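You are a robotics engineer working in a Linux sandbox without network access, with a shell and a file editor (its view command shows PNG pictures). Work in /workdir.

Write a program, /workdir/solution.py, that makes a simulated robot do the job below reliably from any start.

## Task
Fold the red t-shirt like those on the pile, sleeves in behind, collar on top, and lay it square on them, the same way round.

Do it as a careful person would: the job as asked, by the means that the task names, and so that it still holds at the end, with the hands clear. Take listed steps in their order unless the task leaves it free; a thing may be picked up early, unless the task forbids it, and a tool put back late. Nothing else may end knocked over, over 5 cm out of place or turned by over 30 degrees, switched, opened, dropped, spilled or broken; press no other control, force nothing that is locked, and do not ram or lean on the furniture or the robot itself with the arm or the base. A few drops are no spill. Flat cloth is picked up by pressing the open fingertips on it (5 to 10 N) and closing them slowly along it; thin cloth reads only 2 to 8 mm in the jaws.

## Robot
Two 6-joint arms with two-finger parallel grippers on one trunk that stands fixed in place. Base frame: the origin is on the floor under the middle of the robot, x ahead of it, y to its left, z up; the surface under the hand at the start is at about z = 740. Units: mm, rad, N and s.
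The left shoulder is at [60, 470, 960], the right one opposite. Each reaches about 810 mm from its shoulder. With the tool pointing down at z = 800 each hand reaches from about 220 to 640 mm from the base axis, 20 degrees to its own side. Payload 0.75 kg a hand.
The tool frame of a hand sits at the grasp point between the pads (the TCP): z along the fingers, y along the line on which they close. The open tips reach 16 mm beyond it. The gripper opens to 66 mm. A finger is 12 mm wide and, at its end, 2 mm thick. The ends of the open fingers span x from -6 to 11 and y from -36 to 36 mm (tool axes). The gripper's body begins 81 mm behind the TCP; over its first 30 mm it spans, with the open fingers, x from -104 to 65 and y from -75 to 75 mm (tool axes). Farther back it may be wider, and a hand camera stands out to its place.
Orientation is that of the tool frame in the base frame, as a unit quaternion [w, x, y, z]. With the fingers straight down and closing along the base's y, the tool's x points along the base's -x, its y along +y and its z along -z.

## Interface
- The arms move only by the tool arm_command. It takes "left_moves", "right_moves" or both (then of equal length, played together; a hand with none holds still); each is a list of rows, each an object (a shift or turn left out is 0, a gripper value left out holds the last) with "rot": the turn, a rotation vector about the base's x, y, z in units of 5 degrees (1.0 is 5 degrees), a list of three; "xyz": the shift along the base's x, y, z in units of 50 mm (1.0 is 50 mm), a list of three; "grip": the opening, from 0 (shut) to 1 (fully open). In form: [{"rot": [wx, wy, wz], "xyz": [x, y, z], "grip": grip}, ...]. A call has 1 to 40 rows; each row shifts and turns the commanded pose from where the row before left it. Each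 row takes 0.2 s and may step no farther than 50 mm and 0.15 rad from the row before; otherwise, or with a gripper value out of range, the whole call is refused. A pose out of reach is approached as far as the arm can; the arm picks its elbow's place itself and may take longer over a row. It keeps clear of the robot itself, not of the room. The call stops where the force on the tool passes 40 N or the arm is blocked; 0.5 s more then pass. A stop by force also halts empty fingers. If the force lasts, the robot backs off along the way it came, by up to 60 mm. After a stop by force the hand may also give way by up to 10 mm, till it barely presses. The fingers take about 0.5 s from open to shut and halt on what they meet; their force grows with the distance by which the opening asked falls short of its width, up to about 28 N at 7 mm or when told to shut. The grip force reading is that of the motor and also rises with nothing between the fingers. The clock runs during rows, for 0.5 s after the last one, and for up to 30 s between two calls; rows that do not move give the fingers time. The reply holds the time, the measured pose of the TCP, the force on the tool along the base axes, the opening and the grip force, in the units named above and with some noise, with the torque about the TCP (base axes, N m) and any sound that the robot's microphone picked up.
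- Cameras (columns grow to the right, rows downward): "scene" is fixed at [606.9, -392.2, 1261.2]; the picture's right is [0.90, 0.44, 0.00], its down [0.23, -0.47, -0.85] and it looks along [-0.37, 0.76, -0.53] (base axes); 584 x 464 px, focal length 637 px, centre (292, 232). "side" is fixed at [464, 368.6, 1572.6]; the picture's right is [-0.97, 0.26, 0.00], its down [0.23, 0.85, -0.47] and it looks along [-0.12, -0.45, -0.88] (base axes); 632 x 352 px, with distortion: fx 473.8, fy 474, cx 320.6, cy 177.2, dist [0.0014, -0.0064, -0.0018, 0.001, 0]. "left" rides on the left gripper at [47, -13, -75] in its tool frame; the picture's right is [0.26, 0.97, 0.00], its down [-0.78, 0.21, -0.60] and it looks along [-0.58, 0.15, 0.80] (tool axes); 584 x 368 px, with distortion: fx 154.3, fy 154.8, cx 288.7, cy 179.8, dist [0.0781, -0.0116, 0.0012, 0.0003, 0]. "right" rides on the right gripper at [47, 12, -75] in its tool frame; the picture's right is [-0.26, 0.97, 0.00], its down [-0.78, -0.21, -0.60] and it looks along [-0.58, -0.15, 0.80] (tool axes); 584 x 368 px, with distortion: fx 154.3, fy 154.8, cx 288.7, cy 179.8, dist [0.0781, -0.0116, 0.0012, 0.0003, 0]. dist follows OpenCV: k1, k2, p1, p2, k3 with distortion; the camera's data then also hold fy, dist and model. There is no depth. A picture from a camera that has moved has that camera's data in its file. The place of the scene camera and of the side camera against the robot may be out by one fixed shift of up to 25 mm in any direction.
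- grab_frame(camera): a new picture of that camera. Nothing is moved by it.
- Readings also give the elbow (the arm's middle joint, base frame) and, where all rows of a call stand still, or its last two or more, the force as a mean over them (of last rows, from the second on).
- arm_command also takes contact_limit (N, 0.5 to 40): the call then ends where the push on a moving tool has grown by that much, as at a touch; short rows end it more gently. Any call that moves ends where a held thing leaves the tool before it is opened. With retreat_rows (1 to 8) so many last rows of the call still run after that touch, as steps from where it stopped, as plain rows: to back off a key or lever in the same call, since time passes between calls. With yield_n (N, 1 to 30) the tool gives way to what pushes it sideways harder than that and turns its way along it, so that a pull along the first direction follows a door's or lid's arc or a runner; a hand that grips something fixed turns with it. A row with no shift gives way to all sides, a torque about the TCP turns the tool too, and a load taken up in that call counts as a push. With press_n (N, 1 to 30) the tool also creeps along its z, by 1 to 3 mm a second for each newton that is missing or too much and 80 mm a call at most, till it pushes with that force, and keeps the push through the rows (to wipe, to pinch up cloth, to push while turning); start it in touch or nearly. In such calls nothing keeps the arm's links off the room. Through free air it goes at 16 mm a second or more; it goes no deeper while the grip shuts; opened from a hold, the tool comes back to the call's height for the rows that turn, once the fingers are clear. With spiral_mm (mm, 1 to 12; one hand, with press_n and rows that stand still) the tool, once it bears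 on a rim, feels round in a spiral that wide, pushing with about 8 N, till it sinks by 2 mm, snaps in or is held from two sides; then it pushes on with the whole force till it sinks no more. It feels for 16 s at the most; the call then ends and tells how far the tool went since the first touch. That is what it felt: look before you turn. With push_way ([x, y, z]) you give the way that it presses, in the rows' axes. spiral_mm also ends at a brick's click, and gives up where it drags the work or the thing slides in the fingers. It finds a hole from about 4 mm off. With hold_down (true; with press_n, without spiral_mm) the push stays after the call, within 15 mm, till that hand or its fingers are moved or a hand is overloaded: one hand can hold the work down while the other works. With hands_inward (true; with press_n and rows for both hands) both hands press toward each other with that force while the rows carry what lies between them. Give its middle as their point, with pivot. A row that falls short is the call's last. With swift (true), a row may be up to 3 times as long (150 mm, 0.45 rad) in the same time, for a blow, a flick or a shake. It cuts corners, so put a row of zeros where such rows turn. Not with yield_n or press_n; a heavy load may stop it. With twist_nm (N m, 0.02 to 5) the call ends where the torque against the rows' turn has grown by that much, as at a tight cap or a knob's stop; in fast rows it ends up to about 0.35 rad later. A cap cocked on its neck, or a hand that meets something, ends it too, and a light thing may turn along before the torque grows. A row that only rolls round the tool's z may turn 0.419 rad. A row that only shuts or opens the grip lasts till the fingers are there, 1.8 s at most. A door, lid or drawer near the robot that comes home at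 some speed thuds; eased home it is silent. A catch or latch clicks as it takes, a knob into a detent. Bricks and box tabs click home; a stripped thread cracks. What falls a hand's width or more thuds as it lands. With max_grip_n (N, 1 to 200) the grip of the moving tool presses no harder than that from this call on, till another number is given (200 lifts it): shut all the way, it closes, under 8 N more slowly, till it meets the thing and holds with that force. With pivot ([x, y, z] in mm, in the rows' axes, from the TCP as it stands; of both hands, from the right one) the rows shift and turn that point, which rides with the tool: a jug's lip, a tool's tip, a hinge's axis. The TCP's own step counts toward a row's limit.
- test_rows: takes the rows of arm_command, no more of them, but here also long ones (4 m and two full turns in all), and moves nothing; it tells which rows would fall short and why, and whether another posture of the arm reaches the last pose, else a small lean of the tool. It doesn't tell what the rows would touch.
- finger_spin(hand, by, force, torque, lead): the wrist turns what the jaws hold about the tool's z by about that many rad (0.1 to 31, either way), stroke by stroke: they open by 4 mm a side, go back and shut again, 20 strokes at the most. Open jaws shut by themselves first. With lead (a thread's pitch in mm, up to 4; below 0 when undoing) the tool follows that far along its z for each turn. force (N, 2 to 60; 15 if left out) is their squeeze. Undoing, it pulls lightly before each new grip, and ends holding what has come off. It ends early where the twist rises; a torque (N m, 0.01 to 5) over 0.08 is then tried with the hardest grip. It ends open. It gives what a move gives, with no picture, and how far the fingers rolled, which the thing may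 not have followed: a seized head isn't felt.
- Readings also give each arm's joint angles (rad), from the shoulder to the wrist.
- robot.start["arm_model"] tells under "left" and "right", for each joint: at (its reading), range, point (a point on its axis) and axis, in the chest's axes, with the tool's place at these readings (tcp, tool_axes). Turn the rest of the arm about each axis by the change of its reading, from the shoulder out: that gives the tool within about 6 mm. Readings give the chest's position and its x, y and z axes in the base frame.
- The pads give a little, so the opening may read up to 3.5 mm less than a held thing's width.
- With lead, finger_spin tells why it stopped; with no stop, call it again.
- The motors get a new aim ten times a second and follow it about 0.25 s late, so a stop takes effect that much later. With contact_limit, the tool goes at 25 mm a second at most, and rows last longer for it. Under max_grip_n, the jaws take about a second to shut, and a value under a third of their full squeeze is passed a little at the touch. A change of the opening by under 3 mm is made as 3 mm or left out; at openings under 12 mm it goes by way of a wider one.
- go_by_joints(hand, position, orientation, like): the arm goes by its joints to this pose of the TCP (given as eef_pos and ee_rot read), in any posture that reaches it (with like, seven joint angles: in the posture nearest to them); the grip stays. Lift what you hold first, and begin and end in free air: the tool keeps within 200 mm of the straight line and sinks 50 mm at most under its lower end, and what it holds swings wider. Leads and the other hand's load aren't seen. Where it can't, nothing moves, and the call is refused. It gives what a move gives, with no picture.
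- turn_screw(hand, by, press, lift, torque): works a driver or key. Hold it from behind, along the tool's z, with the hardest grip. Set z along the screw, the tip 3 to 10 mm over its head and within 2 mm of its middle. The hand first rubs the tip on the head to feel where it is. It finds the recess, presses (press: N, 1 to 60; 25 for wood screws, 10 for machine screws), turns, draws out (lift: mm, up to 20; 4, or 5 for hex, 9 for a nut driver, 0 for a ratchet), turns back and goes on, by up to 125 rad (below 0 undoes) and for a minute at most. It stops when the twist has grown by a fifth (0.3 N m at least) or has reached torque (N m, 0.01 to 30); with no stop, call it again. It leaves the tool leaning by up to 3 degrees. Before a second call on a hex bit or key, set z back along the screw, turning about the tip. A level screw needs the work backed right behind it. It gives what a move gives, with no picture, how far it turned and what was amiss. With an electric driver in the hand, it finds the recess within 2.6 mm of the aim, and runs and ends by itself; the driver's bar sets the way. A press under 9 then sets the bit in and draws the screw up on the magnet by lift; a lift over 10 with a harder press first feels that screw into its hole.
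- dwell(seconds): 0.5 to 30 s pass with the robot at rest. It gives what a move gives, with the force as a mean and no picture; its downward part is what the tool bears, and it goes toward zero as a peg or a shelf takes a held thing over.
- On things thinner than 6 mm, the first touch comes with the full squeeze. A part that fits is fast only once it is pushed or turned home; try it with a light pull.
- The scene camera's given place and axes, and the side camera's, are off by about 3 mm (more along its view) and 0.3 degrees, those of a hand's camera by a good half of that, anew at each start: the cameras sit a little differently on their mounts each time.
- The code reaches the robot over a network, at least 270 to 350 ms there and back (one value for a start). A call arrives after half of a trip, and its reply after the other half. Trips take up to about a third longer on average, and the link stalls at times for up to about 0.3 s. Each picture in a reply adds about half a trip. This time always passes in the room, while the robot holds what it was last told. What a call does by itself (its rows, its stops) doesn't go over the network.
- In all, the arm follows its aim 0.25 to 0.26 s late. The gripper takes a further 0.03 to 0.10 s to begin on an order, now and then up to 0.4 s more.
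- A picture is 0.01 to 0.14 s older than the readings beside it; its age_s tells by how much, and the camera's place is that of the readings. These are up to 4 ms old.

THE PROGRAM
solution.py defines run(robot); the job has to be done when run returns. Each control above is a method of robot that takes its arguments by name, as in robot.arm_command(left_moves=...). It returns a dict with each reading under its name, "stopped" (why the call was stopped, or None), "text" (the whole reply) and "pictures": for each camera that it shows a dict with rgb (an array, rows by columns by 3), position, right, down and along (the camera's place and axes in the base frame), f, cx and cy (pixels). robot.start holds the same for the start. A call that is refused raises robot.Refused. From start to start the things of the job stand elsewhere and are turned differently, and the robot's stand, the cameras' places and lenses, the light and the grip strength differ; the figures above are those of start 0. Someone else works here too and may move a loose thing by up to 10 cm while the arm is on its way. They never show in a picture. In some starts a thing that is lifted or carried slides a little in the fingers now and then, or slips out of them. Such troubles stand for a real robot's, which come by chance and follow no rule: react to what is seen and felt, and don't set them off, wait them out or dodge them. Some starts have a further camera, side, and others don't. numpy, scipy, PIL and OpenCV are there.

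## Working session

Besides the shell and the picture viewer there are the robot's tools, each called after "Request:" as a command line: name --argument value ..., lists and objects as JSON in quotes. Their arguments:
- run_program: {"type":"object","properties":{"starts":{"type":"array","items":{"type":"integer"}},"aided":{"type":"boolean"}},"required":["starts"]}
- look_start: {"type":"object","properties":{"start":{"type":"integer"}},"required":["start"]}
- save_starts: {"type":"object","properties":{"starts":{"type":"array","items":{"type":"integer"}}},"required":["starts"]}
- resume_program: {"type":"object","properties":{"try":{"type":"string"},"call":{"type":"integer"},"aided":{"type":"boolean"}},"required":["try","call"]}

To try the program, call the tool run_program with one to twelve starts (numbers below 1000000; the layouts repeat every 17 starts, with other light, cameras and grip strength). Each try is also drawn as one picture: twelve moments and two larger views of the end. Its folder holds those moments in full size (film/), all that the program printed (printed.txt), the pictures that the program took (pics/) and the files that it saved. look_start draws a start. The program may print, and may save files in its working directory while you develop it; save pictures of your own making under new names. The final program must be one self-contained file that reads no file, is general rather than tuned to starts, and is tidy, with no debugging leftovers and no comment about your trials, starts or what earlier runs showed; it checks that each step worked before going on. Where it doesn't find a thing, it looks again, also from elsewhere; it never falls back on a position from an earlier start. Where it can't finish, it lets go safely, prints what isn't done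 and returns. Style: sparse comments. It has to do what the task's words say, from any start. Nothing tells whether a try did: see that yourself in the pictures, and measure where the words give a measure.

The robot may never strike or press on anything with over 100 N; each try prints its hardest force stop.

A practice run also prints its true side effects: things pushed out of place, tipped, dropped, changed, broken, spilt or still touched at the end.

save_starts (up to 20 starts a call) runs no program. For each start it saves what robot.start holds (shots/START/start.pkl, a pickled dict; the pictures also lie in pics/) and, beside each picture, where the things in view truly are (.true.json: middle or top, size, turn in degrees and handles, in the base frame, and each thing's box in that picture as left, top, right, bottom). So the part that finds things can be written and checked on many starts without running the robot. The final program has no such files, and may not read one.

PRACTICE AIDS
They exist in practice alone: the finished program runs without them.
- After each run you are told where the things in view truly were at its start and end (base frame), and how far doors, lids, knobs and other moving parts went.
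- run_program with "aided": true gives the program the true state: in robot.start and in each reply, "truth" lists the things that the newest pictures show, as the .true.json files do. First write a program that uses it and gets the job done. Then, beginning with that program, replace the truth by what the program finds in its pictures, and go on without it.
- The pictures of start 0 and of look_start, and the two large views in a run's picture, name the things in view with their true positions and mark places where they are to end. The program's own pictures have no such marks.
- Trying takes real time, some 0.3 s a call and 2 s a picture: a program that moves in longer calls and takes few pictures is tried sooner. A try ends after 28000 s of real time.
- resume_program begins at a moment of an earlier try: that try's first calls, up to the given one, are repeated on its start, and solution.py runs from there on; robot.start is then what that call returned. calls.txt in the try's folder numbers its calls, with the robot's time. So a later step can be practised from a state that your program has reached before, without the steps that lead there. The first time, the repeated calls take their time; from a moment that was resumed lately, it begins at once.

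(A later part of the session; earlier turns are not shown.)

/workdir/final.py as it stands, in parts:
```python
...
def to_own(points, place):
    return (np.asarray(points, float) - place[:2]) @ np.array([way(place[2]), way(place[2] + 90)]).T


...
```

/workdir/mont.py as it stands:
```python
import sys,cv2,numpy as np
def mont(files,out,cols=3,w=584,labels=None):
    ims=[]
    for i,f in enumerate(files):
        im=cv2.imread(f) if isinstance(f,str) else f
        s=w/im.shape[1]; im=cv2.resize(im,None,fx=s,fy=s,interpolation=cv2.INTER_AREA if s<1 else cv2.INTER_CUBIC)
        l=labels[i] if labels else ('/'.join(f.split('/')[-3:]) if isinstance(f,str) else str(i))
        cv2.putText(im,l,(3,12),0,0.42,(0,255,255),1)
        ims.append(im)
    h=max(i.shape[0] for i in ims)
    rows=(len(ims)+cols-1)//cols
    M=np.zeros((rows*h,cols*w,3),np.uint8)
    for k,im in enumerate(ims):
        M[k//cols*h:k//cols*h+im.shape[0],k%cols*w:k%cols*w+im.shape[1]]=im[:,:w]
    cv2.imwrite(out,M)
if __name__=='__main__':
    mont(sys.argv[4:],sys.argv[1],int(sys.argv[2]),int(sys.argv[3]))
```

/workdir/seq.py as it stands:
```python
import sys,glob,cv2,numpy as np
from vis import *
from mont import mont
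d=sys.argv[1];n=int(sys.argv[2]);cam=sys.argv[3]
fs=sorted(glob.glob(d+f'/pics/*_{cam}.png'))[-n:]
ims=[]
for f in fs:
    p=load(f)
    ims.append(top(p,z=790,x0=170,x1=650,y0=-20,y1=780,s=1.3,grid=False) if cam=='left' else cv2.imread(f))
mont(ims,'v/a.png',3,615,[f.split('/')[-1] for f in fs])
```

```bash
cd /workdir; cp final.py final_039.py; tail -n 3 runs/039_start*/printed.txt | grep -B1 -v '^==>\|^$'; cat > truth_039.txt <<'E'
189 380 579 -86 372 582
190 418 571 -91 420 568
192 488 548 -79 486 551
193 418 550 -70 420 546
202 467 557 -85 463 555
203 485 562 -91 462 557
205 419 570 -80 415 573
212 397 551 -94 398 556
214 412 540 -95 414 539
215 430 556 -84 425 551
221 472 548 -76 466 550
225 419 569 -99 416 571
E
python3 meas.py 039; cp v/a.png v/b.png; python3 seq.py runs/039_start203 12 left
```

```text
189 true middle off [-8.  4.] | width [193, 200, 204, 217, 218] length [241, 238, 229] | sides [(95, -98), (96, -104), (101, -103), (109, -108), (106, -112)] ends [(-109, 132), (-111, 127), (-105, 124)]
190 true middle off [ 2. -3.] | width [185, 191, 204, 210, 212] length [237, 212, 230] | sides [(94, -91), (94, -97), (98, -106), (100, -110), (102, -110)] ends [(-108, 129), (-92, 120), (-105, 125)]
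192 true middle off [-1.  3.] | width [194, 204, 210, 212, 211] length [241, 192, 241] | sides [(97, -97), (99, -105), (99, -111), (100, -112), (98, -113)] ends [(-118, 123), (-73, 119), (-115, 126)]
193 true middle off [ 1. -4.] | width [196, 202, 212, 211, 209] length [234, 199, 240] | sides [(98, -98), (100, -102), (102, -110), (106, -105), (105, -104)] ends [(-118, 116), (-85, 114), (-120, 120)]
202 true middle off [-4. -2.] | width [187, 196, 205, 221, 211] length [233, 196, 232] | sides [(88, -99), (93, -103), (99, -106), (111, -110), (107, -104)] ends [(-115, 118), (-79, 117), (-112, 120)]
203 true middle off [-23.  -5.] | width [196, 205, 202, 220, 178] length [240, 250, 233] | sides [(100, -96), (97, -108), (101, -101), (107, -113), (86, -92)] ends [(-146, 94), (-144, 106), (-136, 97)]
205 true middle off [-3.  4.] | width [199, 195, 199, 204, 207] length [235, 238, 238] | sides [(105, -94), (95, -100), (99, -100), (103, -101), (105, -102)] ends [(-114, 121), (-121, 117), (-123, 115)]
212 true middle off [1. 5.] | width [195, 200, 209, 219, 218] length [240, 197, 236] | sides [(100, -95), (100, -100), (105, -104), (114, -105), (110, -108)] ends [(-120, 120), (-86, 111), (-120, 116)]
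214 true middle off [ 2. -1.] | width [188, 194, 204, 219, 219] length [232, 235, 229] | sides [(87, -101), (90, -104), (97, -107), (111, -108), (113, -106)] ends [(-116, 116), (-123, 112), (-117, 112)]
215 true middle off [-5. -4.] | width [197, 206, 218, 222, 214] length [229, 197, 245] | sides [(97, -100), (99, -107), (106, -112), (112, -110), (110, -104)] ends [(-118, 111), (-87, 110), (-128, 117)]
221 true middle off [-5.  3.] | width [189, 200, 205, 212, 216] length [240, 239, 241] | sides [(91, -98), (96, -104), (101, -104), (104, -108), (107, -109)] ends [(-118, 122), (-122, 117), (-121, 120)]
225 true middle off [-3.  2.] | width [192, 199, 210, 219, 220] length [244, 239, 237] | sides [(99, -93), (101, -98), (111, -99), (119, -100), (122, -98)] ends [(-125, 119), (-131, 108), (-123, 114)]
```

View /workdir/v/b.png

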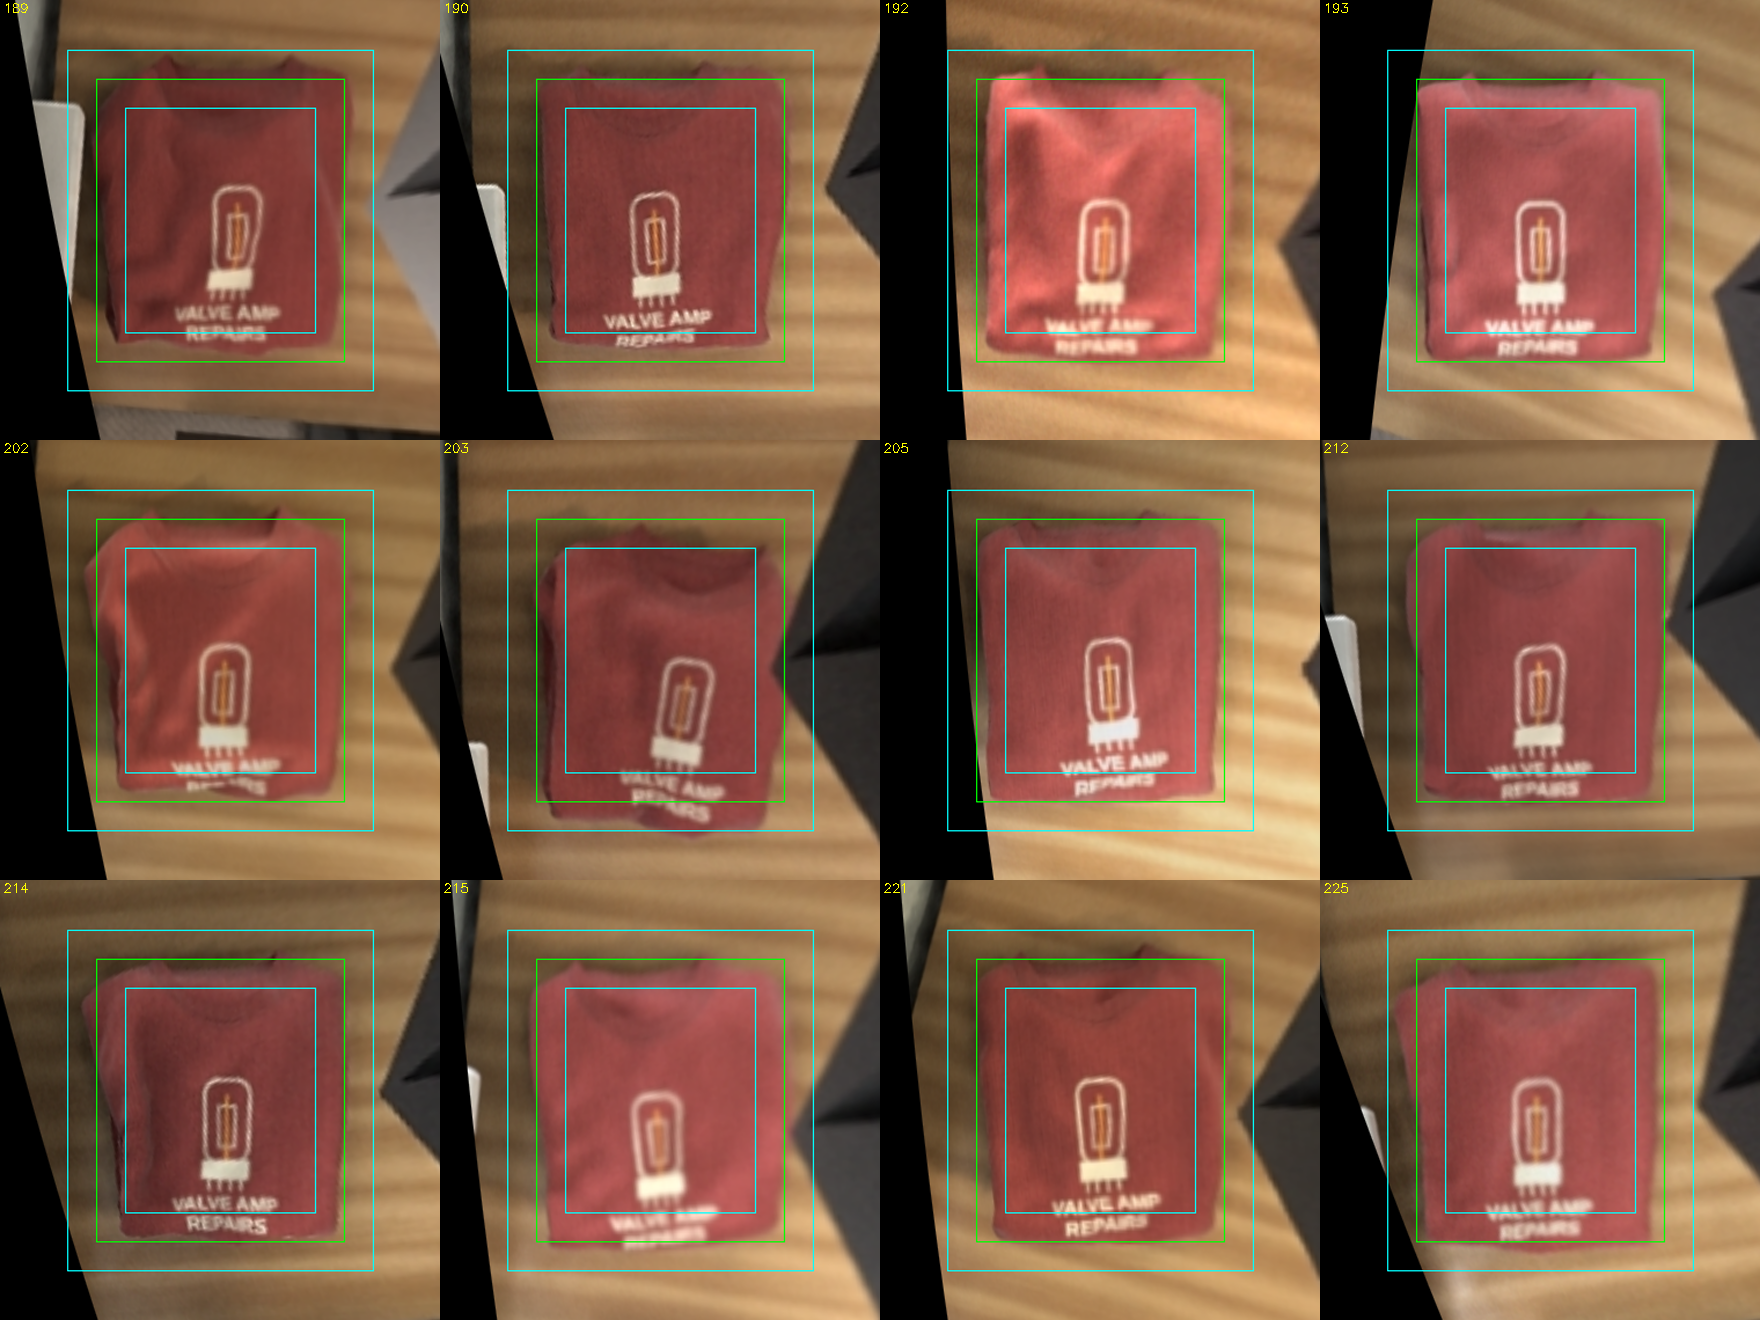

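View /workdir/v/a.png

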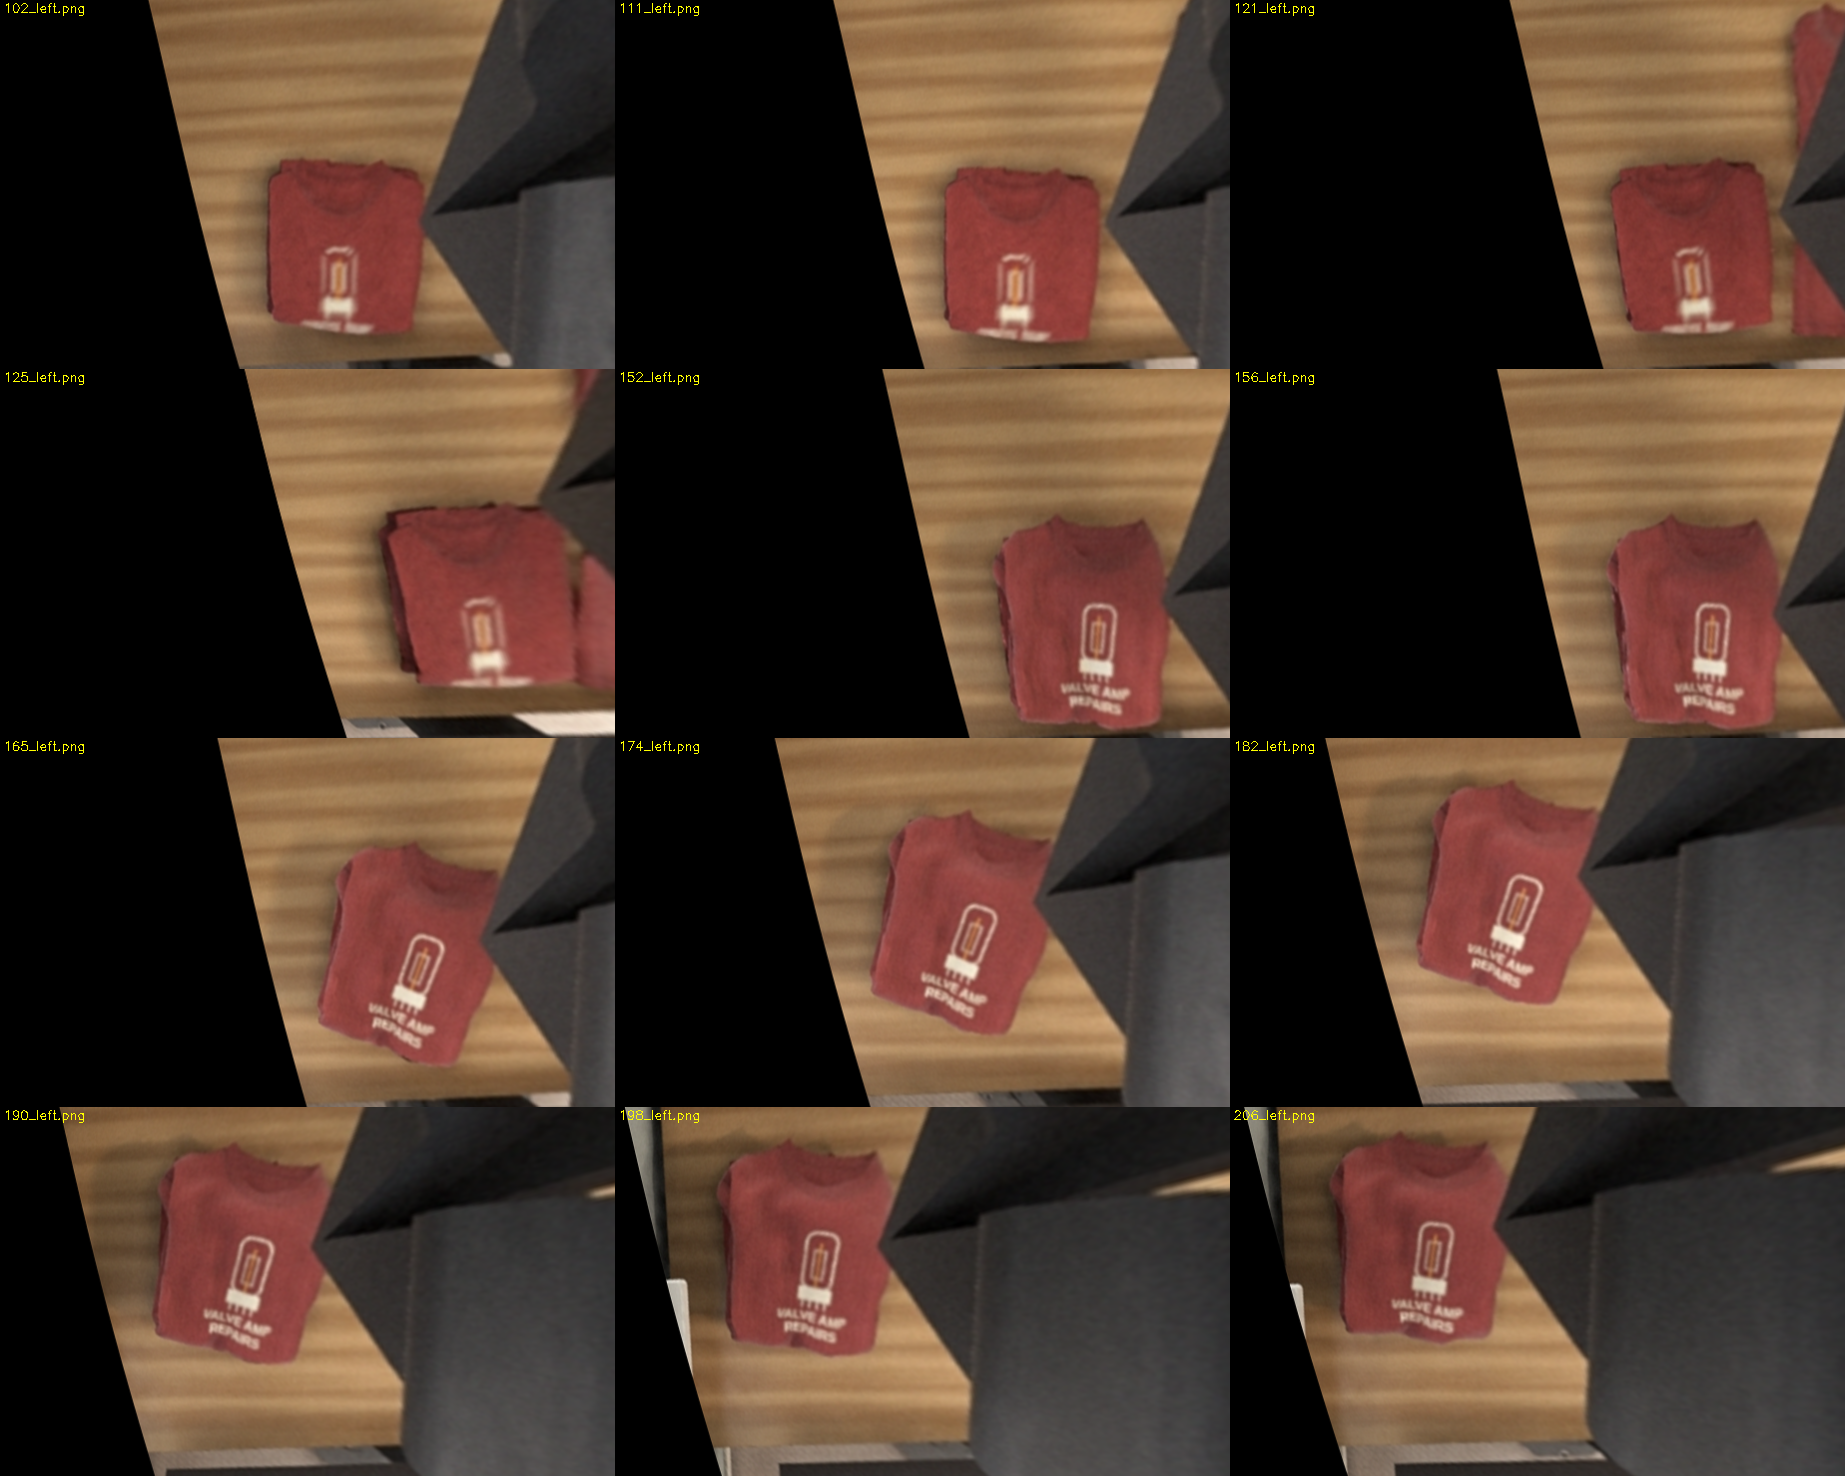

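```bash
cd /workdir && cat > gaps.py <<'E'
import sys,glob,numpy as np
import final as F
for N in sys.argv[1:]:
    T={int(l.split()[0]):[float(x) for x in l.split()[1:]] for l in open(f'truth_{N}.txt') if l.strip()}
    for s,(x,y,t,nx,ny) in T.items():
        L=[l.split() for l in open(f'runs/{N}_start{s}/calls.txt') if l.strip()]
        k=[i for i,l in enumerate(L) if l[3]=='dwell'][-1]
        j=max(i for i in range(k) if L[i][3]=='grab_frame')
        print(N,s,s%17,'off',F.to_own((nx,ny),np.array([x,y,t+90])).round(),'from call',L[j][0],[round(float(L[i][1])-float(L[i-1][1]),1) for i in range(j+1,k+4)])
E
python3 gaps.py 030 031 038 039; python3 seq.py runs/039_start203 18 scene; python3 - <<'E'
import glob
from mont import mont
fs=[f for f in sorted(glob.glob('/workdir/runs/039_start203/pics/*.png')) if 120<int(f.split('/')[-1][:3])<156]
fs+=sorted(glob.glob('/workdir/runs/039_start203/film/*'))[6:9]
mont(fs,'/workdir/v/a.png',4,480)
E
```

```text
030 137 1 off [-20.   2.] from call 95 [1.8, 9.8, 1.8, 1.4, 1.6, 1.6, 1.4, 1.8, 10.3, 1.8, 3.6, 1.8, 2.9, 1.6, 1.6]
030 138 2 off [3. 8.] from call 95 [1.8, 12.6, 1.9, 3.4, 2.0, 2.8, 1.6, 1.6]
030 139 3 off [3. 5.] from call 95 [1.8, 9.0, 1.8, 3.4, 1.8, 2.9, 1.6, 1.6]
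030 140 4 off [-5. -3.] from call 95 [1.9, 10.4, 1.7, 3.5, 1.8, 3.0, 1.6, 1.6]
030 141 5 off [-3.  5.] from call 111 [1.9, 9.5, 1.9, 3.6, 1.9, 2.9, 1.7, 1.7]
030 142 6 off [-4.  3.] from call 95 [1.8, 10.4, 1.8, 3.6, 1.8, 2.9, 1.6, 1.7]
030 143 7 off [5. 3.] from call 103 [1.8, 9.7, 1.8, 3.5, 1.9, 2.8, 6.3, 1.7]
030 144 8 off [-3.  9.] from call 95 [1.8, 9.7, 1.8, 3.7, 1.8, 2.8, 1.7, 1.6]
030 145 9 off [-0. -2.] from call 95 [1.8, 8.8, 1.8, 3.6, 1.8, 2.8, 1.6, 1.6]
030 146 10 off [-4.  1.] from call 96 [1.8, 10.7, 1.8, 3.5, 1.8, 2.8, 6.3, 1.6]
030 147 11 off [-3.  5.] from call 95 [2.0, 3.8, 7.9, 2.0, 3.5, 1.9, 2.9, 1.7, 1.7]
030 153 0 off [-8. 13.] from call 103 [1.9, 9.3, 1.8, 3.6, 1.9, 3.0, 1.7, 1.6]
031 148 12 off [ 6. -4.] from call 111 [2.0, 10.1, 1.8, 3.5, 1.9, 2.9, 7.2, 1.6]
031 149 13 off [-2.  3.] from call 103 [1.9, 10.0, 1.9, 3.7, 1.8, 2.9, 6.2, 1.7]
031 150 14 off [-2.  5.] from call 103 [1.9, 9.0, 1.8, 3.7, 1.9, 2.9, 1.6, 1.7]
031 151 15 off [-8. 11.] from call 104 [1.9, 9.0, 1.9, 3.4, 1.9, 2.9, 1.7, 1.6]
031 152 16 off [-5. -3.] from call 111 [2.4, 10.0, 1.9, 3.5, 1.9, 2.8, 1.7, 1.6]
031 154 1 off [-2.  1.] from call 99 [2.4, 19.4, 1.9, 4.2, 1.9, 3.0, 1.8, 1.7]
031 157 4 off [-4.  6.] from call 103 [1.9, 10.0, 1.9, 3.5, 1.8, 2.9, 1.6, 1.7]
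031 158 5 off [-2. -3.] from call 111 [1.9, 10.0, 1.9, 3.7, 1.8, 3.0, 1.6, 1.7]
031 170 0 off [-7.  4.] from call 103 [1.8, 10.0, 1.8, 3.7, 1.7, 3.0, 1.7, 1.6]
031 174 4 off [-4.  6.] from call 104 [1.9, 9.7, 1.8, 3.6, 1.8, 3.0, 1.7, 1.6]
031 177 7 off [6. 6.] from call 103 [1.9, 14.8, 1.8, 3.5, 1.8, 2.8, 2.1, 1.6]
031 187 0 off [-4. 11.] from call 103 [2.4, 5.2, 3.4, 1.8, 3.6, 1.8, 2.8, 1.6, 1.6]
038 188 1 off [-7.  5.] from call 98 [1.9, 9.8, 1.8, 3.7, 1.8, 8.0, 1.6, 1.6]
038 191 4 off [-6.  8.] from call 95 [1.8, 10.0, 1.8, 3.5, 1.8, 8.0, 1.7, 1.6]
038 194 7 off [-6.  7.] from call 103 [2.6, 10.0, 1.9, 3.5, 1.9, 8.1, 1.6, 1.7]
038 195 8 off [-2.  1.] from call 95 [2.0, 10.7, 1.8, 3.4, 1.8, 8.1, 1.5, 1.6]
038 196 9 off [-7.  9.] from call 95 [1.8, 8.9, 1.8, 3.4, 1.8, 8.0, 1.7, 1.6]
038 197 10 off [1. 4.] from call 95 [2.1, 9.0, 1.8, 3.5, 1.8, 8.2, 1.6, 1.7]
038 198 11 off [-5. -4.] from call 103 [2.0, 11.9, 1.8, 3.5, 1.8, 8.1, 1.6, 1.7]
038 199 12 off [7. 2.] from call 111 [1.8, 10.3, 1.8, 3.4, 1.8, 8.0, 1.6, 1.6]
038 200 13 off [-4. 10.] from call 104 [2.4, 5.1, 6.4, 2.0, 3.7, 1.9, 8.0, 6.3, 1.8]
038 201 14 off [3. 3.] from call 111 [1.9, 10.2, 1.8, 3.4, 1.8, 8.0, 1.6, 1.6]
038 204 0 off [-5. 15.] from call 103 [1.9, 10.0, 1.8, 3.9, 1.8, 8.0, 1.6, 1.7]
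038 208 4 off [-2.  1.] from call 96 [1.9, 6.0, 1.9, 3.7, 1.9, 8.2, 1.7, 1.6]
039 189 2 off [-8.  4.] from call 96 [2.0, 11.6, 1.6, 1.9, 3.5, 1.8, 8.3, 1.8, 1.7]
039 190 3 off [ 2. -3.] from call 96 [1.9, 10.6, 1.4, 1.8, 3.2, 1.9, 8.2, 1.4, 1.6]
039 192 5 off [-1.  3.] from call 111 [1.8, 5.0, 6.3, 1.8, 3.9, 1.8, 8.0, 1.7, 1.7]
039 193 6 off [ 1. -4.] from call 95 [1.9, 10.5, 1.8, 3.5, 1.9, 8.0, 1.6, 1.7]
039 202 15 off [-4. -2.] from call 103 [2.4, 12.1, 1.5, 1.9, 3.5, 1.9, 8.3, 1.9, 1.7]
039 203 16 off [-23.  -5.] from call 111 [2.4, 11.6, 1.4, 1.9, 1.5, 1.7, 1.6, 1.5, 1.6, 9.1, 1.8, 3.5, 1.8, 8.3, 1.6, 1.6]
039 205 1 off [-3.  4.] from call 98 [1.8, 12.7, 1.4, 1.9, 3.7, 1.8, 8.5, 1.6, 1.7]
039 212 8 off [1. 5.] from call 95 [1.8, 4.4, 6.2, 1.9, 3.3, 1.9, 8.0, 1.6, 1.6]
039 214 10 off [ 2. -1.] from call 95 [1.9, 15.0, 1.5, 1.8, 3.7, 1.8, 8.3, 1.7, 1.7]
039 215 11 off [-5. -4.] from call 103 [1.8, 6.0, 1.8, 3.5, 1.7, 8.0, 1.6, 1.6]
039 221 0 off [-5.  3.] from call 103 [2.4, 14.9, 1.4, 1.8, 3.6, 1.8, 8.3, 6.2, 1.6]
039 225 4 off [-3.  2.] from call 95 [1.8, 9.9, 1.4, 1.9, 3.4, 1.9, 8.2, 1.7, 1.6]
```

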